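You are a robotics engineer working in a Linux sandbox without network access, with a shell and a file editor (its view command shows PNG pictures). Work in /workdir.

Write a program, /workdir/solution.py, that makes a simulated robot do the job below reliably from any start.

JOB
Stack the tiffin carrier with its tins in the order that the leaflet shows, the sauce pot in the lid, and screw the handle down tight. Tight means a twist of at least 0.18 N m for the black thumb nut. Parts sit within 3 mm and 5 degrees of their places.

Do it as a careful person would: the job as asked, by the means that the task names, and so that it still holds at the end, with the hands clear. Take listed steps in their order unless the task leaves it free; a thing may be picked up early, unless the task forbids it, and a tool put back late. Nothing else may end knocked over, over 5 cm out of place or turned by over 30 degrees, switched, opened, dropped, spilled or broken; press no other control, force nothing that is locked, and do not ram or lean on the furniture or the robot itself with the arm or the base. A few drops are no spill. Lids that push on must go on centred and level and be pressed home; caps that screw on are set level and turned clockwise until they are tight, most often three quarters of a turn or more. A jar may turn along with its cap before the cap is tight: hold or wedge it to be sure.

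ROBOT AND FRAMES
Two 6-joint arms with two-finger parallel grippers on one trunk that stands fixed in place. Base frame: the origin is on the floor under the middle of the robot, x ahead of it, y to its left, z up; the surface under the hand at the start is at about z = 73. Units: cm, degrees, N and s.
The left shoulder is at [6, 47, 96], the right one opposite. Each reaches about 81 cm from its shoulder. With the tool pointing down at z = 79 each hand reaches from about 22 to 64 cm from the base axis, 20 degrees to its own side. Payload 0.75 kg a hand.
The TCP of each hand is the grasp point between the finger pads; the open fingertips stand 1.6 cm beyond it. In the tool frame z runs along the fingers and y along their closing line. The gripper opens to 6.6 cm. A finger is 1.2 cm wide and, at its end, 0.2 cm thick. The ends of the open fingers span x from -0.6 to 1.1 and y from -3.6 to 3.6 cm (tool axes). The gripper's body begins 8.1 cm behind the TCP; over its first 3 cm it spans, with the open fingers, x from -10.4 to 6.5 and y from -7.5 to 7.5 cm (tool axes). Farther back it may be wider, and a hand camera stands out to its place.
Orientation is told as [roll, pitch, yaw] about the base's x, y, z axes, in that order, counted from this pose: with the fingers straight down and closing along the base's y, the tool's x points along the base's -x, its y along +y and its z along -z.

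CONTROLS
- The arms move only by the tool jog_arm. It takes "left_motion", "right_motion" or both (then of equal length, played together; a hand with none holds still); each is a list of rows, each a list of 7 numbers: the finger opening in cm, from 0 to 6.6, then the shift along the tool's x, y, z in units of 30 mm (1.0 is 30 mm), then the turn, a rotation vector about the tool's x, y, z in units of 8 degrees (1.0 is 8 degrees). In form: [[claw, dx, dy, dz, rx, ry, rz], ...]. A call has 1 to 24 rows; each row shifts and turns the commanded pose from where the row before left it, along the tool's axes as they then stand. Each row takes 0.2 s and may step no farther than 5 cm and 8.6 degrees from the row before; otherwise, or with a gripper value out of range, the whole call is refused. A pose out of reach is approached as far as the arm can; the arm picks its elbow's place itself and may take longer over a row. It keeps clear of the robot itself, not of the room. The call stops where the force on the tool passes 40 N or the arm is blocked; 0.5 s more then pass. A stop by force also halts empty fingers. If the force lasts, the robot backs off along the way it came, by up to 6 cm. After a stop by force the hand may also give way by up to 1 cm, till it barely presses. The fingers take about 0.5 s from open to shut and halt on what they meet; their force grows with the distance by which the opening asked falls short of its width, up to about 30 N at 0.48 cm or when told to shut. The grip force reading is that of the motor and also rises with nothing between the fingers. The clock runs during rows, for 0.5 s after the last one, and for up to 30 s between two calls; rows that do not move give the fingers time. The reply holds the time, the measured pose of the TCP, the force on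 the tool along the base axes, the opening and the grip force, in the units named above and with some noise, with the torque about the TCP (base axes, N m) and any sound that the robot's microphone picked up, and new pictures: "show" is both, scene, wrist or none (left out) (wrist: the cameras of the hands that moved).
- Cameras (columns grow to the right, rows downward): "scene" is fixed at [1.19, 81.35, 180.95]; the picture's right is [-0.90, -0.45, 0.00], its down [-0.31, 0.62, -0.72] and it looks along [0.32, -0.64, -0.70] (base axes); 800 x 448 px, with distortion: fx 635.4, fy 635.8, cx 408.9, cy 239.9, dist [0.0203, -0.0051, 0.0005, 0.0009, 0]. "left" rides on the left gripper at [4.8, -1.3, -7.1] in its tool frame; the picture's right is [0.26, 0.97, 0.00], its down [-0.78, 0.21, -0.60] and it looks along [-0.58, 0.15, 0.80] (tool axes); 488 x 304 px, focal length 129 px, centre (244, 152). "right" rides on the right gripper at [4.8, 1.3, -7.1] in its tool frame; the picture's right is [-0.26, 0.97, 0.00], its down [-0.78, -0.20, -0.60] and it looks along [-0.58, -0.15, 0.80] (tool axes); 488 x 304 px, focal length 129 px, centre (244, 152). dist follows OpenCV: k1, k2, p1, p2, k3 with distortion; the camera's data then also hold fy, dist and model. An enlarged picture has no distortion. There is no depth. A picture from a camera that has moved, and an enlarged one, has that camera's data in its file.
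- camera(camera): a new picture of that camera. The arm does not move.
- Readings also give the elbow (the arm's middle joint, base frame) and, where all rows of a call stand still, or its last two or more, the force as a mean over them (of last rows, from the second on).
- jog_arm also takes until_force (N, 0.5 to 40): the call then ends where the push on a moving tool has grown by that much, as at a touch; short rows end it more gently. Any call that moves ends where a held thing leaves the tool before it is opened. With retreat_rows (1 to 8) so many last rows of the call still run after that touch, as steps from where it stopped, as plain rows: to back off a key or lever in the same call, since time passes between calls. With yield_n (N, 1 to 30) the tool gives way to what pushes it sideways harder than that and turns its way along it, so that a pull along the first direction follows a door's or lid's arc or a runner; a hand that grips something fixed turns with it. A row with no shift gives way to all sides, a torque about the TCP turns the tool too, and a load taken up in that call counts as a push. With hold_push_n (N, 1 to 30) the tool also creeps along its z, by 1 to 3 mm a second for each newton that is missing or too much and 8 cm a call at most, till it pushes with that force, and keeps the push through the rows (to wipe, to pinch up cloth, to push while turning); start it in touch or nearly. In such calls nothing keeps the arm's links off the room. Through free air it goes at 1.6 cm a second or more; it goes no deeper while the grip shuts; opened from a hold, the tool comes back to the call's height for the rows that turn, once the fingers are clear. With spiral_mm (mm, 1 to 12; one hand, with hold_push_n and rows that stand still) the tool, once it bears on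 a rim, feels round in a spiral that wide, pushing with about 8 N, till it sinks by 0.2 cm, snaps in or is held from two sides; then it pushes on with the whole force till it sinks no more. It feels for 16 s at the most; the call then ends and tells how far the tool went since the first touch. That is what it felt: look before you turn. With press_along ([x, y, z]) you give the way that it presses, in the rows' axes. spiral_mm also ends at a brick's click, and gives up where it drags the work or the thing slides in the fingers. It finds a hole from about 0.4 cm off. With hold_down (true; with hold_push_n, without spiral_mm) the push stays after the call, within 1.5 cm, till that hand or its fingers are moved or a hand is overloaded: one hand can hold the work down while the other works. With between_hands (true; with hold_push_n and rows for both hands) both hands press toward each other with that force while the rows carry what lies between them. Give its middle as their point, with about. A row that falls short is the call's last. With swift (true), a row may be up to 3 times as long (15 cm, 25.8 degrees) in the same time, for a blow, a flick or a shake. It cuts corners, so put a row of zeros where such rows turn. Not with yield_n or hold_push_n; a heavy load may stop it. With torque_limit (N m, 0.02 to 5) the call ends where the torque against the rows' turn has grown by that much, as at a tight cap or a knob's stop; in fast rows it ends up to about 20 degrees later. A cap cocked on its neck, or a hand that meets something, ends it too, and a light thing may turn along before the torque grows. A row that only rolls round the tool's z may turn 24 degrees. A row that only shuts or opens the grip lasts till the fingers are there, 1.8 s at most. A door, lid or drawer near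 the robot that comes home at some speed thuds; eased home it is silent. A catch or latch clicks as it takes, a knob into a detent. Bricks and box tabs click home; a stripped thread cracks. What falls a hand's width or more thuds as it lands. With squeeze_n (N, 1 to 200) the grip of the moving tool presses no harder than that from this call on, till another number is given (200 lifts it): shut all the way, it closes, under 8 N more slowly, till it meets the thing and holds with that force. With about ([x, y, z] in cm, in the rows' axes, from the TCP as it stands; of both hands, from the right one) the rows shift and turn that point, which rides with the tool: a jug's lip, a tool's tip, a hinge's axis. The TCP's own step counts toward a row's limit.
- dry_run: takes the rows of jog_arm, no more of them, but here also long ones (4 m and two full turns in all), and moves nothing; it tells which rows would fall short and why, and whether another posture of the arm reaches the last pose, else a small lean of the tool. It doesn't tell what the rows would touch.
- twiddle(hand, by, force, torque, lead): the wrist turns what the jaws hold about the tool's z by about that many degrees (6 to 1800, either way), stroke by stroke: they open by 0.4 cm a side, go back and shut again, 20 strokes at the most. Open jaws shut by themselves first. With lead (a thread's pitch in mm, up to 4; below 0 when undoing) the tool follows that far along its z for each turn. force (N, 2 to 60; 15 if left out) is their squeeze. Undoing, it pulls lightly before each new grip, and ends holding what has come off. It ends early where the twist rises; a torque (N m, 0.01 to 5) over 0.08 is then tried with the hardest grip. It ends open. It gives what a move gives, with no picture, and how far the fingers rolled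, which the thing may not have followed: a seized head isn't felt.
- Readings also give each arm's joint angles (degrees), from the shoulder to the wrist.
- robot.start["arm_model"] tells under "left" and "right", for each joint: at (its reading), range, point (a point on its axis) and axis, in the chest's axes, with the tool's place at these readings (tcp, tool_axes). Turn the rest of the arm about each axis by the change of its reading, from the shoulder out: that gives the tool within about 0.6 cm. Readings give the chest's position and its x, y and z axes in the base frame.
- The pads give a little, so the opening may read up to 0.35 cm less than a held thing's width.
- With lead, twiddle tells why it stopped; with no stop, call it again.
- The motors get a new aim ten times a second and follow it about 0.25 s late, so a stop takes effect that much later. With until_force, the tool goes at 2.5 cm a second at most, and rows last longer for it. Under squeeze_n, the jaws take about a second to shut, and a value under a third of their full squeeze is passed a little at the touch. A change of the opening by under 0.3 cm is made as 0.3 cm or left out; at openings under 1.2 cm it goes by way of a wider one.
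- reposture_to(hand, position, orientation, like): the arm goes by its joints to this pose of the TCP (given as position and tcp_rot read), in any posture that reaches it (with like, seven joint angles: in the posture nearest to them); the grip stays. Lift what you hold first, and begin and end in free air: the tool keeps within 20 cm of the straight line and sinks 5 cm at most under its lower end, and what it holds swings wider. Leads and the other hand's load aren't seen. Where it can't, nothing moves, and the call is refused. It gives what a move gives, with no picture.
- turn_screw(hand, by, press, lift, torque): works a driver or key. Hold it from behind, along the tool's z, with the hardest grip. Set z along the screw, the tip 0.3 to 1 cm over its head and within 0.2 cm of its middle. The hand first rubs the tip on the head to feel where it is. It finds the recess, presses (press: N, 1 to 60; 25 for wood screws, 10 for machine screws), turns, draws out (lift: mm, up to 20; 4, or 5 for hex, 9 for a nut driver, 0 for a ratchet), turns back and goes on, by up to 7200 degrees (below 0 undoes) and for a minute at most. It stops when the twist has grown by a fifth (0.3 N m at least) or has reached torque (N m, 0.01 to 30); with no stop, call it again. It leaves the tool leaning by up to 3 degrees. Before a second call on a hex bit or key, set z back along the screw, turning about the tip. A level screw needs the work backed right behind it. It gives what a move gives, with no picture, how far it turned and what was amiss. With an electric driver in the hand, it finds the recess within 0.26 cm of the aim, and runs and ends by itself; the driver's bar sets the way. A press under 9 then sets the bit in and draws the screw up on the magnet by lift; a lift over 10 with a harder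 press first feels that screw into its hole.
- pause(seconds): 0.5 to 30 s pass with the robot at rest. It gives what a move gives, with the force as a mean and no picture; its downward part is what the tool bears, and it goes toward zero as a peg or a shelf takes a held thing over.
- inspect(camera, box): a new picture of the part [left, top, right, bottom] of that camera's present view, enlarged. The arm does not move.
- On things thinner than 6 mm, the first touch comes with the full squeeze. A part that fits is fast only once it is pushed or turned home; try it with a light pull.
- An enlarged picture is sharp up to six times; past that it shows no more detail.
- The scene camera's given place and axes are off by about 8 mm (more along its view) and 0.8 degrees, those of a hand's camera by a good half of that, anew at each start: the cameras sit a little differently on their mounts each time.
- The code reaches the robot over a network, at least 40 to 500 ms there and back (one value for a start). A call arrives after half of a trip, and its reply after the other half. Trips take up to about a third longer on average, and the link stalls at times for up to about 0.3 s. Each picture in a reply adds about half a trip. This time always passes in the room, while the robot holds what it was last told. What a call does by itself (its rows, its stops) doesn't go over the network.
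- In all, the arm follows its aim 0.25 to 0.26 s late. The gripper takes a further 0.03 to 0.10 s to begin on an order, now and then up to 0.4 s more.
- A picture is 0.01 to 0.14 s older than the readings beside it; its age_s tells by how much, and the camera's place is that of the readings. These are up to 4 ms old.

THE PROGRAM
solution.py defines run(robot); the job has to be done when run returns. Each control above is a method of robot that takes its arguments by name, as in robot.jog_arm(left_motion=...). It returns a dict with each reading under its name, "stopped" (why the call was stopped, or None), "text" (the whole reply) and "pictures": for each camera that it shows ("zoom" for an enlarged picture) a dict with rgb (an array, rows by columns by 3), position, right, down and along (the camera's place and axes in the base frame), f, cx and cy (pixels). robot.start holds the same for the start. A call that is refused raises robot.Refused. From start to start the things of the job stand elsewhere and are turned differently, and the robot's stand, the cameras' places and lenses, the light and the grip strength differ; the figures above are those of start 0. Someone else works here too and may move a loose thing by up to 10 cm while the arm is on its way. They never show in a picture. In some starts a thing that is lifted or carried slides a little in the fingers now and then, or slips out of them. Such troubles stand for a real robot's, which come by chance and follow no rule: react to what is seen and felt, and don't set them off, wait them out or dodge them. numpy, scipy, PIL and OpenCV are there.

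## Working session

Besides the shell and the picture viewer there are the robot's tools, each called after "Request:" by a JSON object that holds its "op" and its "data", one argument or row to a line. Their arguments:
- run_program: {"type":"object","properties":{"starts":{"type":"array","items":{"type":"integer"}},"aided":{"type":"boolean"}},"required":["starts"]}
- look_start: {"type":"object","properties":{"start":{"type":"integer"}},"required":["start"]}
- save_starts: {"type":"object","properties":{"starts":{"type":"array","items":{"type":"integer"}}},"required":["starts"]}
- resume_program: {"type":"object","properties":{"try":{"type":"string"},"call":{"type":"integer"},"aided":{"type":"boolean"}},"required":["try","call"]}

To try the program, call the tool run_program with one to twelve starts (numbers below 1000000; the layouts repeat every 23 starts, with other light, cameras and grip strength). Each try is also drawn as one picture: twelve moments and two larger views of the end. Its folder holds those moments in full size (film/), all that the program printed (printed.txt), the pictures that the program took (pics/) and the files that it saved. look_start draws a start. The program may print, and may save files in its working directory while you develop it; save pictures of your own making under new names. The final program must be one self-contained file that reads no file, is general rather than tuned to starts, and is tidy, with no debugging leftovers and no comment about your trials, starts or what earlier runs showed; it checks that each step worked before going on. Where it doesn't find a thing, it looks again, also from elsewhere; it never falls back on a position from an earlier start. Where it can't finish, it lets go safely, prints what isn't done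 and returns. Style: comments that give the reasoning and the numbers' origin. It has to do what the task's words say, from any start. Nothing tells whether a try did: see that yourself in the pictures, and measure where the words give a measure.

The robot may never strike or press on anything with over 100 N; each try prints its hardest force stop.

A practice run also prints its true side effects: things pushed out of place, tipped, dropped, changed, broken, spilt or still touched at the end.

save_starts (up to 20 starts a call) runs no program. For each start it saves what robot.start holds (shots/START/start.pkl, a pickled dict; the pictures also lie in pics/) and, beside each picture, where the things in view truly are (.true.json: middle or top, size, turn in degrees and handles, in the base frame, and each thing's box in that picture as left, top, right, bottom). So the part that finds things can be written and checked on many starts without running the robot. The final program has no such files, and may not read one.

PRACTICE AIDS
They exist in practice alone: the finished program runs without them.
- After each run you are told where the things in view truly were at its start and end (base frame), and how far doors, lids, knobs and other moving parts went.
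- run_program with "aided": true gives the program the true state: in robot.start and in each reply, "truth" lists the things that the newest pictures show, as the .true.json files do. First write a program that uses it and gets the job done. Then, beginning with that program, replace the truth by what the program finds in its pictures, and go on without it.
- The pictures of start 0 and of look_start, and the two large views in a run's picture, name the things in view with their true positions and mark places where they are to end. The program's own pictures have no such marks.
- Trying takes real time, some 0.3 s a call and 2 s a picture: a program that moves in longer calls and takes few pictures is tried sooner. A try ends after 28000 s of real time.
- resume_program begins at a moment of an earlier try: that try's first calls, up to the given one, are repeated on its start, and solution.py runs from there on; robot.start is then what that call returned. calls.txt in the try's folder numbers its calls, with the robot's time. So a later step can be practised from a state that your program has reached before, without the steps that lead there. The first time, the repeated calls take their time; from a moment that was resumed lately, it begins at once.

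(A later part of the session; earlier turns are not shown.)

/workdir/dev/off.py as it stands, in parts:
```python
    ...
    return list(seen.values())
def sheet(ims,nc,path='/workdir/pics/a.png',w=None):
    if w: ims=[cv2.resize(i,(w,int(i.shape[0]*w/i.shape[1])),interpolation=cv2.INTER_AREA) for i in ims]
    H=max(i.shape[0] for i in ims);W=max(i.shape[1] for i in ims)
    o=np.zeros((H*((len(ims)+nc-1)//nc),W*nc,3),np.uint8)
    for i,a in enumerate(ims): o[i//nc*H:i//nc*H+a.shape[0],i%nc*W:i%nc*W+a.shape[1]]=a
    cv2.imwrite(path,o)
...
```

Request:
{"op": "run_program", "data": {
  "starts": [144,145,146,147,148,149,150,151,152,153,154,155]
}}

```text
start 144: the program ran to its end; ended at 1257 s after 1024 calls; force stops 0; side effects: none; picture: runs/072_start144/film.png
truly, at the start (base frame, cm): green enamel tin middle [33.0, -26.8, 75.6], turned -90.0 degrees; red enamel tin middle [48.4, 12.5, 75.6], turned -93.0 degrees; white enamel tin middle [48.3, -29.3, 75.6], turned 71.0 degrees; yellow enamel tin middle [27.5, 6.5, 75.6], turned 89.0 degrees; carrier lid middle [50.4, 32.7, 74.6], turned 23.0 degrees; orange sauce pot middle [28.1, 30.1, 75.1], turned -89.0 degrees; carrier handle middle [42.0, -49.3, 76.4], turned -15.0 degrees; black thumb nut middle [26.9, -40.5, 74.8], turned 151.0 degrees; black thumb nut middle [39.8, -42.9, 74.8], turned 132.0 degrees; carrier frame middle [42.5, -6.3, 83.0], turned -90.0 degrees; blue prep board middle [39.5, -6.3, 73.4], turned -90.0 degrees; tiffin leaflet middle [70.7, -7.9, 86.3], turned -87.0 degrees
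truly, at the end (base frame, cm): green enamel tin middle [42.3, -14.3, 76.3], turned 118.0 degrees; red enamel tin middle [42.2, -14.2, 79.9], turned -62.0 degrees; white enamel tin middle [42.2, -14.3, 83.5], turned -62.0 degrees; yellow enamel tin middle [42.2, -14.2, 87.1], turned -62.0 degrees; carrier lid middle [42.2, -14.3, 89.7], turned -62.0 degrees; orange sauce pot middle [42.3, -14.3, 90.7], turned -65.0 degrees; carrier handle middle [42.2, -14.2, 92.3], turned 118.0 degrees; black thumb nut middle [45.7, -20.8, 91.2], turned 179.0 degrees; black thumb nut middle [38.8, -7.7, 91.2], turned 23.0 degrees
The carrier is stacked; its nuts have borne 0.37 and 0.27 N m.

start 145: the program ran to its end; ended at 1300 s after 970 calls; force stops 0; side effects: none; picture: runs/072_start145/film.png
truly, at the start (base frame, cm): green enamel tin middle [28.7, -32.9, 75.6], turned -157.0 degrees; red enamel tin middle [42.5, 9.8, 75.6], turned 146.0 degrees; white enamel tin middle [48.5, -31.8, 75.6], turned -90.0 degrees; yellow enamel tin middle [25.8, -12.8, 75.6], turned 84.0 degrees; carrier lid middle [40.5, 33.5, 74.5], turned -5.0 degrees; orange sauce pot middle [33.5, 23.4, 75.1], turned -95.0 degrees; carrier handle middle [48.2, -51.9, 76.4], turned 166.0 degrees; black thumb nut middle [35.7, -52.3, 74.8], turned 158.0 degrees; black thumb nut middle [39.9, -45.1, 74.8], turned 35.0 degrees; carrier frame middle [42.5, -11.3, 83.0], turned -90.0 degrees; blue prep board middle [39.5, -11.3, 73.4], turned -90.0 degrees; tiffin leaflet middle [71.6, -10.5, 86.3], turned -83.0 degrees
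truly, at the end (base frame, cm): green enamel tin middle [41.3, -14.9, 76.3], turned -63.0 degrees; red enamel tin middle [41.3, -14.9, 79.9], turned 117.0 degrees; white enamel tin middle [41.3, -14.9, 83.5], turned 117.0 degrees; yellow enamel tin middle [41.3, -14.9, 87.1], turned 117.0 degrees; carrier lid middle [41.2, -14.9, 89.7], turned -63.0 degrees; orange sauce pot middle [41.2, -14.9, 90.7], turned -39.0 degrees; carrier handle middle [41.3, -14.8, 92.3], turned -63.0 degrees; black thumb nut middle [44.6, -21.5, 91.2], turned 115.0 degrees; black thumb nut middle [38.0, -8.3, 91.2], turned -93.0 degrees
The carrier is stacked; its nuts have borne 0.38 and 0.28 N m.

start 146: the program ran to its end; ended at 1419 s after 1039 calls; force stops 0; side effects: none; picture: runs/072_start146/film.png
truly, at the start (base frame, cm): green enamel tin middle [30.9, -12.1, 75.6], turned -112.0 degrees; red enamel tin middle [53.5, 14.2, 75.6], turned -90.0 degrees; white enamel tin middle [50.5, -30.6, 75.6], turned 43.0 degrees; yellow enamel tin middle [38.0, 14.2, 75.6], turned -90.0 degrees; carrier lid middle [51.6, 37.0, 74.6], turned -23.0 degrees; orange sauce pot middle [27.6, 9.0, 75.1], turned -14.0 degrees; carrier handle middle [37.4, -52.2, 76.1], turned -143.0 degrees; black thumb nut middle [25.7, -31.5, 74.3], turned -90.0 degrees; black thumb nut middle [53.5, -48.4, 74.8], turned -32.0 degrees; carrier frame middle [47.5, -6.3, 83.0], turned -90.0 degrees; blue prep board middle [44.5, -6.3, 73.4], turned -90.0 degrees; tiffin leaflet middle [73.5, -13.2, 86.3], turned -92.0 degrees
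truly, at the end (base frame, cm): green enamel tin middle [44.3, -15.0, 76.3], turned -60.0 degrees; red enamel tin middle [44.3, -15.0, 79.9], turned -61.0 degrees; white enamel tin middle [44.3, -14.9, 83.5], turned -60.0 degrees; yellow enamel tin middle [44.3, -14.9, 87.1], turned -60.0 degrees; carrier lid middle [44.3, -14.9, 89.7], turned -61.0 degrees; orange sauce pot middle [44.2, -14.9, 90.7], turned -42.0 degrees; carrier handle middle [44.2, -14.9, 92.3], turned -60.0 degrees; black thumb nut middle [48.0, -21.3, 91.2], turned -78.0 degrees; black thumb nut middle [40.6, -8.5, 91.2], turned 174.0 degrees
The carrier is stacked; its nuts have borne 0.33 and 0.29 N m.

start 147: the program ran to its end; ended at 1365 s after 1058 calls; force stops 0; side effects: none; picture: runs/072_start147/film.png
truly, at the start (base frame, cm): green enamel tin middle [34.4, -26.8, 75.6], turned -94.0 degrees; red enamel tin middle [53.5, 14.2, 75.6], turned -90.0 degrees; white enamel tin middle [43.7, -51.1, 75.5], turned 1.0 degrees; yellow enamel tin middle [33.3, -1.1, 75.6], turned 96.0 degrees; carrier lid middle [46.5, 35.2, 74.6], turned 100.0 degrees; orange sauce pot middle [30.4, 29.1, 75.1], turned 98.0 degrees; carrier handle middle [51.3, -34.5, 76.4], turned 73.0 degrees; black thumb nut middle [44.2, -30.1, 74.8], turned 21.0 degrees; black thumb nut middle [31.3, -51.2, 74.1], turned 26.0 degrees; carrier frame middle [47.5, -6.3, 83.0], turned -90.0 degrees; blue prep board middle [44.5, -6.3, 73.4], turned -90.0 degrees; tiffin leaflet middle [76.8, -3.9, 86.3], turned -82.0 degrees
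truly, at the end (base frame, cm): green enamel tin middle [42.5, -15.6, 76.3], turned -62.0 degrees; red enamel tin middle [42.4, -15.5, 79.9], turned -63.0 degrees; white enamel tin middle [42.5, -15.5, 83.5], turned 118.0 degrees; yellow enamel tin middle [42.4, -15.5, 87.1], turned 118.0 degrees; carrier lid middle [42.5, -15.5, 89.7], turned -62.0 degrees; orange sauce pot middle [42.5, -15.5, 90.7], turned 49.0 degrees; carrier handle middle [42.4, -15.6, 92.3], turned 118.0 degrees; black thumb nut middle [45.9, -22.1, 91.2], turned 48.0 degrees; black thumb nut middle [39.0, -9.0, 91.2], turned -62.0 degrees
The carrier is stacked; its nuts have borne 0.30 and 0.26 N m.

start 148: the program ran to its end; ended at 1544 s after 1246 calls; force stops 0; side effects: none; picture: runs/072_start148/film.png
truly, at the start (base frame, cm): green enamel tin middle [48.0, -26.8, 75.6], turned -90.0 degrees; red enamel tin middle [61.0, 15.2, 75.6], turned -89.0 degrees; white enamel tin middle [63.5, -26.8, 75.6], turned -90.0 degrees; yellow enamel tin middle [43.1, 16.4, 75.6], turned -52.0 degrees; carrier lid middle [62.4, 37.9, 74.6], turned -13.0 degrees; orange sauce pot middle [38.6, 32.5, 75.1], turned -111.0 degrees; carrier handle middle [57.8, -47.1, 76.1], turned -103.0 degrees; black thumb nut middle [68.4, -47.0, 74.8], turned -25.0 degrees; black thumb nut middle [35.0, -41.4, 74.3], turned 90.0 degrees; blue prep board middle [54.5, -6.3, 73.4], turned -90.0 degrees; carrier frame middle [57.5, -6.3, 83.0], turned -90.0 degrees
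truly, at the end (base frame, cm): green enamel tin middle [46.4, -15.0, 76.3], turned -65.0 degrees; red enamel tin middle [46.4, -15.1, 79.9], turned -65.0 degrees; white enamel tin middle [46.3, -15.1, 83.5], turned -65.0 degrees; yellow enamel tin middle [46.4, -15.1, 87.1], turned -65.0 degrees; carrier lid middle [46.3, -15.1, 89.7], turned -65.0 degrees; orange sauce pot middle [46.3, -15.1, 90.7], turned -119.0 degrees; carrier handle middle [46.4, -15.1, 92.3], turned -66.0 degrees; black thumb nut middle [43.2, -8.4, 91.2], turned 56.0 degrees; black thumb nut middle [49.5, -21.8, 91.2], turned 113.0 degrees
The carrier is stacked; its nuts have borne 0.33 and 0.29 N m.

start 149: the program ran to its end; ended at 1397 s after 1109 calls; force stops 0; side effects: none; picture: runs/072_start149/film.png
truly, at the start (base frame, cm): green enamel tin middle [26.5, -22.8, 75.6], turned -103.0 degrees; red enamel tin middle [49.2, 11.5, 75.6], turned 85.0 degrees; white enamel tin middle [48.5, -31.8, 75.6], turned -90.0 degrees; yellow enamel tin middle [33.0, 9.2, 75.6], turned -90.0 degrees; carrier lid middle [53.3, 31.9, 74.6], turned -108.0 degrees; orange sauce pot middle [35.4, 26.2, 75.1], turned 111.0 degrees; carrier handle middle [52.0, -49.1, 76.4], turned 156.0 degrees; black thumb nut middle [28.0, -49.5, 74.8], turned -81.0 degrees; black thumb nut middle [23.9, -38.8, 74.8], turned -130.0 degrees; carrier frame middle [42.5, -11.3, 83.0], turned -90.0 degrees; blue prep board middle [39.5, -11.3, 73.4], turned -90.0 degrees; tiffin leaflet middle [72.2, -6.2, 86.3], turned -79.0 degrees
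truly, at the end (base frame, cm): green enamel tin middle [41.3, -15.1, 76.3], turned 117.0 degrees; red enamel tin middle [41.2, -15.1, 79.9], turned 118.0 degrees; white enamel tin middle [41.2, -15.1, 83.5], turned 118.0 degrees; yellow enamel tin middle [41.2, -15.1, 87.1], turned 118.0 degrees; carrier lid middle [41.3, -15.0, 89.7], turned -62.0 degrees; orange sauce pot middle [41.3, -15.0, 90.7], turned 161.0 degrees; carrier handle middle [41.3, -15.1, 92.3], turned -63.0 degrees; black thumb nut middle [37.8, -8.5, 91.2], turned -56.0 degrees; black thumb nut middle [44.7, -21.7, 91.2], turned 53.0 degrees
The carrier is stacked; its nuts have borne 0.27 and 0.27 N m.

start 150: the program ran to its end; ended at 1686 s after 1052 calls; force stops 0; side effects: none; picture: runs/072_start150/film.png
truly, at the start (base frame, cm): green enamel tin middle [40.3, -30.2, 75.6], turned 83.0 degrees; red enamel tin middle [58.5, 14.2, 75.6], turned -90.0 degrees; white enamel tin middle [56.3, -44.8, 75.6], turned 89.0 degrees; yellow enamel tin middle [40.5, 15.5, 75.6], turned -172.0 degrees; carrier lid middle [53.3, 34.1, 74.6], turned 116.0 degrees; orange sauce pot middle [33.2, 35.6, 75.1], turned 89.0 degrees; carrier handle middle [40.7, -53.1, 74.0], turned 1.0 degrees; black thumb nut middle [35.7, -10.9, 74.8], turned 37.0 degrees; black thumb nut middle [62.4, -21.2, 74.8], turned 149.0 degrees; blue prep board middle [49.5, -6.3, 73.4], turned -90.0 degrees; carrier frame middle [52.5, -6.3, 83.0], turned -90.0 degrees
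truly, at the end (base frame, cm): green enamel tin middle [48.5, -19.5, 76.3], turned 114.0 degrees; red enamel tin middle [48.5, -19.5, 79.9], turned 114.0 degrees; white enamel tin middle [48.5, -19.5, 83.5], turned 114.0 degrees; yellow enamel tin middle [48.4, -19.5, 87.1], turned 114.0 degrees; carrier lid middle [48.4, -19.5, 89.7], turned 114.0 degrees; orange sauce pot middle [48.5, -19.5, 90.7], turned -164.0 degrees; carrier handle middle [48.4, -19.4, 92.3], turned 114.0 degrees; black thumb nut middle [51.4, -26.3, 91.2], turned -128.0 degrees; black thumb nut middle [45.5, -12.7, 91.2], turned 18.0 degrees
The carrier is stacked; its nuts have borne 0.32 and 0.28 N m.

start 151: the program ran to its end; ended at 1253 s after 1017 calls; force stops 0; side effects: none; picture: runs/072_start151/film.png
truly, at the start (base frame, cm): green enamel tin middle [32.0, -47.2, 75.6], turned 111.0 degrees; red enamel tin middle [53.5, 4.2, 75.6], turned -90.0 degrees; white enamel tin middle [53.5, -36.8, 75.6], turned -90.0 degrees; yellow enamel tin middle [33.2, 4.1, 75.6], turned 81.0 degrees; carrier lid middle [52.9, 24.0, 74.6], turned 26.0 degrees; orange sauce pot middle [28.4, 28.5, 74.9], turned -161.0 degrees; carrier handle middle [60.2, -55.1, 76.4], turned -74.0 degrees; black thumb nut middle [49.8, -59.9, 74.8], turned 58.0 degrees; black thumb nut middle [27.9, -30.2, 74.8], turned 33.0 degrees; blue prep board middle [44.5, -16.3, 73.4], turned -90.0 degrees; carrier frame middle [47.5, -16.3, 83.0], turned -90.0 degrees
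truly, at the end (base frame, cm): green enamel tin middle [46.9, -16.8, 76.3], turned -70.0 degrees; red enamel tin middle [46.9, -16.8, 79.9], turned -70.0 degrees; white enamel tin middle [47.0, -16.8, 83.5], turned -70.0 degrees; yellow enamel tin middle [47.0, -16.7, 87.1], turned 110.0 degrees; carrier lid middle [47.0, -16.7, 89.7], turned -70.0 degrees; orange sauce pot middle [47.0, -16.7, 90.7], turned 63.0 degrees; carrier handle middle [46.9, -16.7, 92.3], turned -70.0 degrees; black thumb nut middle [49.5, -23.7, 91.2], turned -116.0 degrees; black thumb nut middle [44.4, -9.8, 91.2], turned 19.0 degrees
Trouble: the pot is not where it was
The carrier is stacked; its nuts have borne 0.32 and 0.29 N m.

start 152: the program ran to its end; ended at 1565 s after 1045 calls; force stops 0; side effects: none; picture: runs/072_start152/film.png
truly, at the start (base frame, cm): green enamel tin middle [31.2, -19.1, 75.6], turned 96.0 degrees; red enamel tin middle [53.5, 14.2, 75.6], turned -90.0 degrees; white enamel tin middle [53.5, -26.8, 75.6], turned -90.0 degrees; yellow enamel tin middle [31.9, 10.9, 75.6], turned -115.0 degrees; carrier lid middle [58.4, 37.2, 74.6], turned -105.0 degrees; orange sauce pot middle [36.6, 27.1, 75.1], turned -156.0 degrees; carrier handle middle [57.0, -44.6, 76.4], turned 53.0 degrees; black thumb nut middle [45.9, -47.7, 74.8], turned -155.0 degrees; black thumb nut middle [39.9, -42.1, 74.8], turned 56.0 degrees; carrier frame middle [47.5, -6.3, 83.0], turned -90.0 degrees; blue prep board middle [44.5, -6.3, 73.4], turned -90.0 degrees
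truly, at the end (base frame, cm): green enamel tin middle [43.6, -13.9, 76.3], turned -60.0 degrees; red enamel tin middle [43.5, -13.9, 79.9], turned 120.0 degrees; white enamel tin middle [43.5, -13.9, 83.5], turned 120.0 degrees; yellow enamel tin middle [43.5, -13.9, 87.1], turned 120.0 degrees; carrier lid middle [43.5, -13.9, 89.7], turned 120.0 degrees; orange sauce pot middle [43.5, -13.9, 90.7], turned 172.0 degrees; carrier handle middle [43.4, -13.8, 92.3], turned 121.0 degrees; black thumb nut middle [39.7, -7.5, 91.2], turned 111.0 degrees; black thumb nut middle [47.2, -20.2, 91.2], turned -49.0 degrees
The carrier is stacked; its nuts have borne 0.39 and 0.29 N m.

start 153: the program ran to its end; ended at 1350 s after 1078 calls; force stops 0; side effects: none; picture: runs/072_start153/film.png
truly, at the start (base frame, cm): green enamel tin middle [38.0, -26.8, 75.6], turned -90.0 degrees; red enamel tin middle [43.8, 15.1, 75.6], turned 166.0 degrees; white enamel tin middle [53.5, -26.8, 75.6], turned -90.0 degrees; yellow enamel tin middle [35.0, -3.7, 75.6], turned -91.0 degrees; carrier lid middle [57.2, 35.7, 74.6], turned 78.0 degrees; orange sauce pot middle [28.2, 22.6, 75.1], turned -167.0 degrees; carrier handle middle [28.3, -28.5, 76.4], turned -87.0 degrees; black thumb nut middle [28.6, -44.0, 74.8], turned 135.0 degrees; black thumb nut middle [41.9, -48.8, 74.8], turned -8.0 degrees; carrier frame middle [47.5, -6.3, 83.0], turned -90.0 degrees; blue prep board middle [44.5, -6.3, 73.4], turned -90.0 degrees
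truly, at the end (base frame, cm): green enamel tin middle [45.5, -16.2, 76.3], turned 115.0 degrees; red enamel tin middle [45.4, -16.1, 79.9], turned 114.0 degrees; white enamel tin middle [45.4, -16.1, 83.5], turned -65.0 degrees; yellow enamel tin middle [45.4, -16.2, 87.1], turned -66.0 degrees; carrier lid middle [45.4, -16.1, 89.7], turned -66.0 degrees; orange sauce pot middle [45.4, -16.1, 90.7], turned 55.0 degrees; carrier handle middle [45.4, -16.1, 92.3], turned -66.0 degrees; black thumb nut middle [42.4, -9.4, 91.2], turned 78.0 degrees; black thumb nut middle [48.5, -22.9, 91.2], turned -52.0 degrees
Trouble: the right arm stopped: stopped in row 7 (right hand): the held thing left the tool; the commanded pose is now the measured one
The carrier is stacked; its nuts have borne 0.36 and 0.26 N m.

start 154: the program ran to its end; ended at 1568 s after 1063 calls; force stops 0; side effects: none; picture: runs/072_start154/film.png
truly, at the start (base frame, cm): green enamel tin middle [37.9, -28.5, 75.6], turned 0.0 degrees; red enamel tin middle [53.5, 14.2, 75.6], turned -90.0 degrees; white enamel tin middle [53.5, -26.8, 75.6], turned -90.0 degrees; yellow enamel tin middle [32.5, 7.2, 75.6], turned -109.0 degrees; carrier lid middle [52.7, 35.1, 74.6], turned -49.0 degrees; orange sauce pot middle [31.8, 27.5, 75.1], turned 105.0 degrees; carrier handle middle [53.2, -43.8, 76.4], turned -176.0 degrees; black thumb nut middle [32.3, -37.7, 74.8], turned 28.0 degrees; black thumb nut middle [47.1, -52.1, 74.3], turned 167.0 degrees; carrier frame middle [47.5, -6.3, 83.0], turned -90.0 degrees; blue prep board middle [44.5, -6.3, 73.4], turned -90.0 degrees
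truly, at the end (base frame, cm): green enamel tin middle [42.8, -15.2, 76.3], turned -62.0 degrees; red enamel tin middle [42.8, -15.3, 79.9], turned -62.0 degrees; white enamel tin middle [42.8, -15.3, 83.5], turned 118.0 degrees; yellow enamel tin middle [42.8, -15.3, 87.1], turned 118.0 degrees; carrier lid middle [42.8, -15.2, 89.7], turned 118.0 degrees; orange sauce pot middle [42.7, -15.2, 90.7], turned 139.0 degrees; carrier handle middle [42.8, -15.3, 92.3], turned -62.0 degrees; black thumb nut middle [39.3, -8.8, 91.2], turned 91.0 degrees; black thumb nut middle [46.2, -21.8, 91.2], turned 31.0 degrees
The carrier is stacked; its nuts have borne 0.28 and 0.26 N m.

start 155: the program ran to its end; ended at 1360 s after 1118 calls; force stops 0; side effects: none; picture: runs/072_start155/film.png
truly, at the start (base frame, cm): green enamel tin middle [33.0, -31.8, 75.6], turned -90.0 degrees; red enamel tin middle [48.5, 9.2, 75.6], turned -90.0 degrees; white enamel tin middle [48.5, -31.8, 75.6], turned -90.0 degrees; yellow enamel tin middle [33.0, 9.2, 75.6], turned -90.0 degrees; carrier lid middle [37.8, 29.4, 74.6], turned 149.0 degrees; orange sauce pot middle [23.0, 4.2, 75.1], turned 42.0 degrees; carrier handle middle [28.2, -46.7, 76.4], turned -20.0 degrees; black thumb nut middle [20.9, -35.2, 74.3], turned -94.0 degrees; black thumb nut middle [33.7, -57.2, 74.0], turned -83.0 degrees; carrier frame middle [42.5, -11.3, 83.0], turned -90.0 degrees; blue prep board middle [39.5, -11.3, 73.4], turned -90.0 degrees; tiffin leaflet middle [70.9, -14.7, 86.3], turned -92.0 degrees
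truly, at the end (base frame, cm): green enamel tin middle [42.2, -13.6, 76.3], turned 125.0 degrees; red enamel tin middle [42.2, -13.6, 79.9], turned -55.0 degrees; white enamel tin middle [42.3, -13.6, 83.5], turned 125.0 degrees; yellow enamel tin middle [42.3, -13.6, 87.1], turned 125.0 degrees; carrier lid middle [42.3, -13.6, 89.7], turned -55.0 degrees; orange sauce pot middle [42.4, -13.6, 90.7], turned -55.0 degrees; carrier handle middle [42.3, -13.6, 92.3], turned 126.0 degrees; black thumb nut middle [46.6, -19.7, 91.2], turned -59.0 degrees; black thumb nut middle [38.0, -7.6, 91.2], turned -144.0 degrees
Trouble: the red tin is not where it was
Trouble: the right arm stopped: stopped in row 6 (right hand): the held thing left the tool; the commanded pose is now the measured one
The carrier is stacked; its nuts have borne 0.29 and 0.27 N m.
```

```bash
cd /workdir; cmp solution.py runs/072_start144/solution.py && echo "same file as run 072"; grep -n -i -E "debug|pickle|open\(|truth|start [0-9]|trial|earlier run|TODO" solution.py; sed -n 1,40p solution.py; for d in runs/072_start*; do echo "$d: $(tr '\n' '|' < $d/printed.txt | cut -c1-260)"; done
python - <<'EOF'
import cv2,glob,numpy as np
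ims=[]
for d in sorted(glob.glob('/workdir/runs/072_start*')):
    i=cv2.imread(sorted(glob.glob(d+'/film/*.png'))[-1]);h,w=i.shape[:2]
    c=cv2.resize(i[int(.0*h):int(.72*h),int(.30*w):int(.85*w)],(480,352),interpolation=cv2.INTER_CUBIC)
    cv2.putText(c,d[-3:],(5,22),0,.7,(0,0,255),2);ims.append(c)
cv2.imwrite('/workdir/pics/a.png',np.vstack([np.hstack(ims[k:k+4]) for k in range(0,12,4)]))
EOF
```

```text
same file as run 072
"""Stacks the tiffin carrier as the leaflet shows and screws its handle down."""
import collections
import contextlib
import copy
import functools
import itertools

import cv2
import numpy as np
from scipy import fft
from scipy.spatial.transform import Rotation


class Trouble(Exception):
    """A step did not work; the text says which."""


# ---------------------------------------------------------------------------
# Geometry. Poses are 4 x 4 matrices; units are cm and degrees throughout.
# ---------------------------------------------------------------------------

RAD = np.pi / 180
UP = np.array([0., 0., 1.])


def shift(x=0., y=0., z=0.):
    pose = np.eye(4)
    pose[:3, 3] = x, y, z
    return pose


def _turn(degrees, i, j):
    pose = np.eye(4)
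    pose[i, i] = pose[j, j] = np.cos(degrees * RAD)
    pose[j, i] = np.sin(degrees * RAD)
    pose[i, j] = -pose[j, i]
    return pose


def turn_x(degrees):
runs/072_start144: The carrier is stacked; its nuts have borne 0.37 and 0.27 N m.|
runs/072_start145: The carrier is stacked; its nuts have borne 0.38 and 0.28 N m.|
runs/072_start146: The carrier is stacked; its nuts have borne 0.33 and 0.29 N m.|
runs/072_start147: The carrier is stacked; its nuts have borne 0.30 and 0.26 N m.|
runs/072_start148: The carrier is stacked; its nuts have borne 0.33 and 0.29 N m.|
runs/072_start149: The carrier is stacked; its nuts have borne 0.27 and 0.27 N m.|
runs/072_start150: The carrier is stacked; its nuts have borne 0.32 and 0.28 N m.|
runs/072_start151: Trouble: the pot is not where it was|The carrier is stacked; its nuts have borne 0.32 and 0.29 N m.|
runs/072_start152: The carrier is stacked; its nuts have borne 0.39 and 0.29 N m.|
runs/072_start153: Trouble: the right arm stopped: stopped in row 7 (right hand): the held thing left the tool; the commanded pose is now the measured one|The carrier is stacked; its nuts have borne 0.36 and 0.26 N m.|
runs/072_start154: The carrier is stacked; its nuts have borne 0.28 and 0.26 N m.|
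runs/072_start155: Trouble: the red tin is not where it was|Trouble: the right arm stopped: stopped in row 6 (right hand): the held thing left the tool; the commanded pose is now the measured one|The carrier is stacked; its nuts have borne 0.29 and 0.27 N m.|
```

View /workdir/pics/a.png

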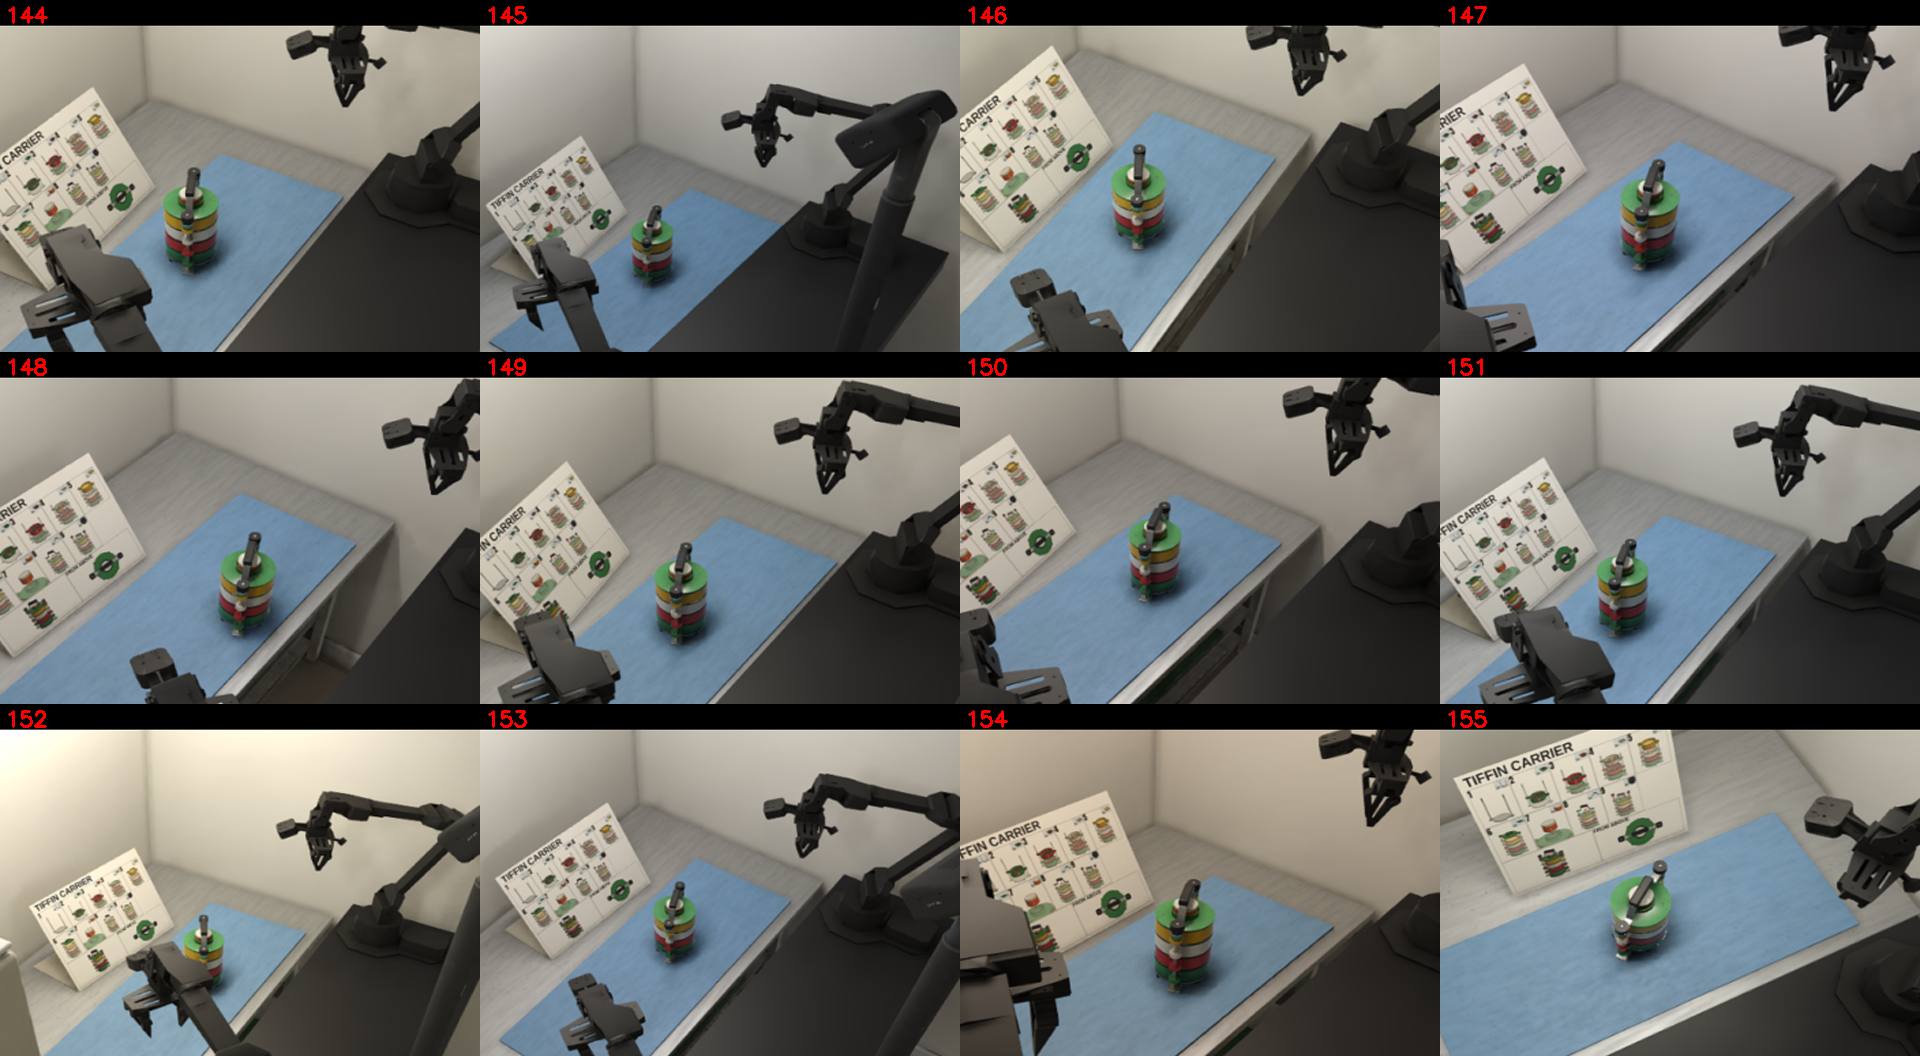

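View /workdir/runs/072_start155/film.png

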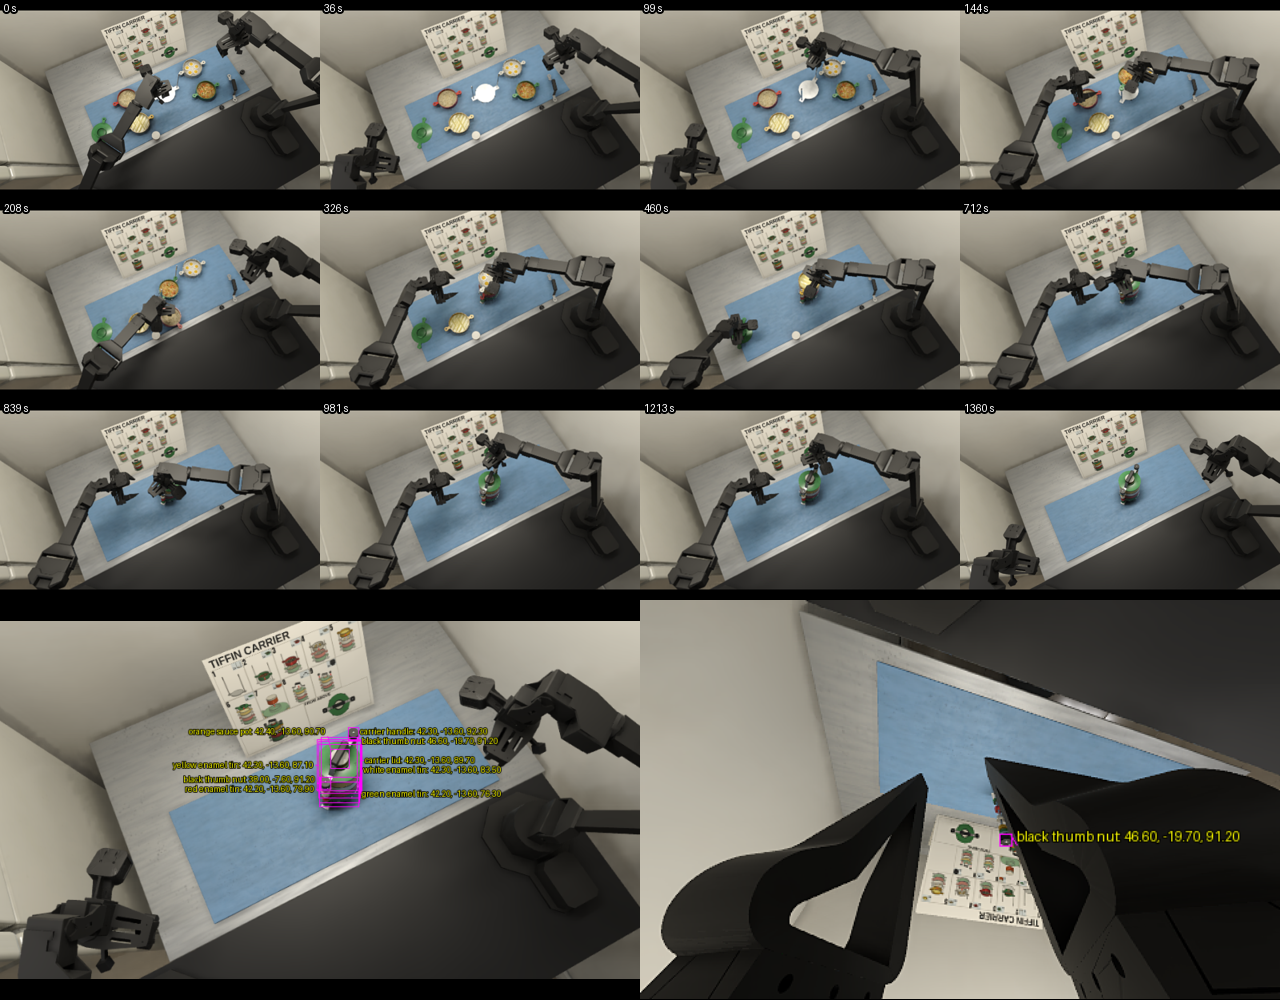

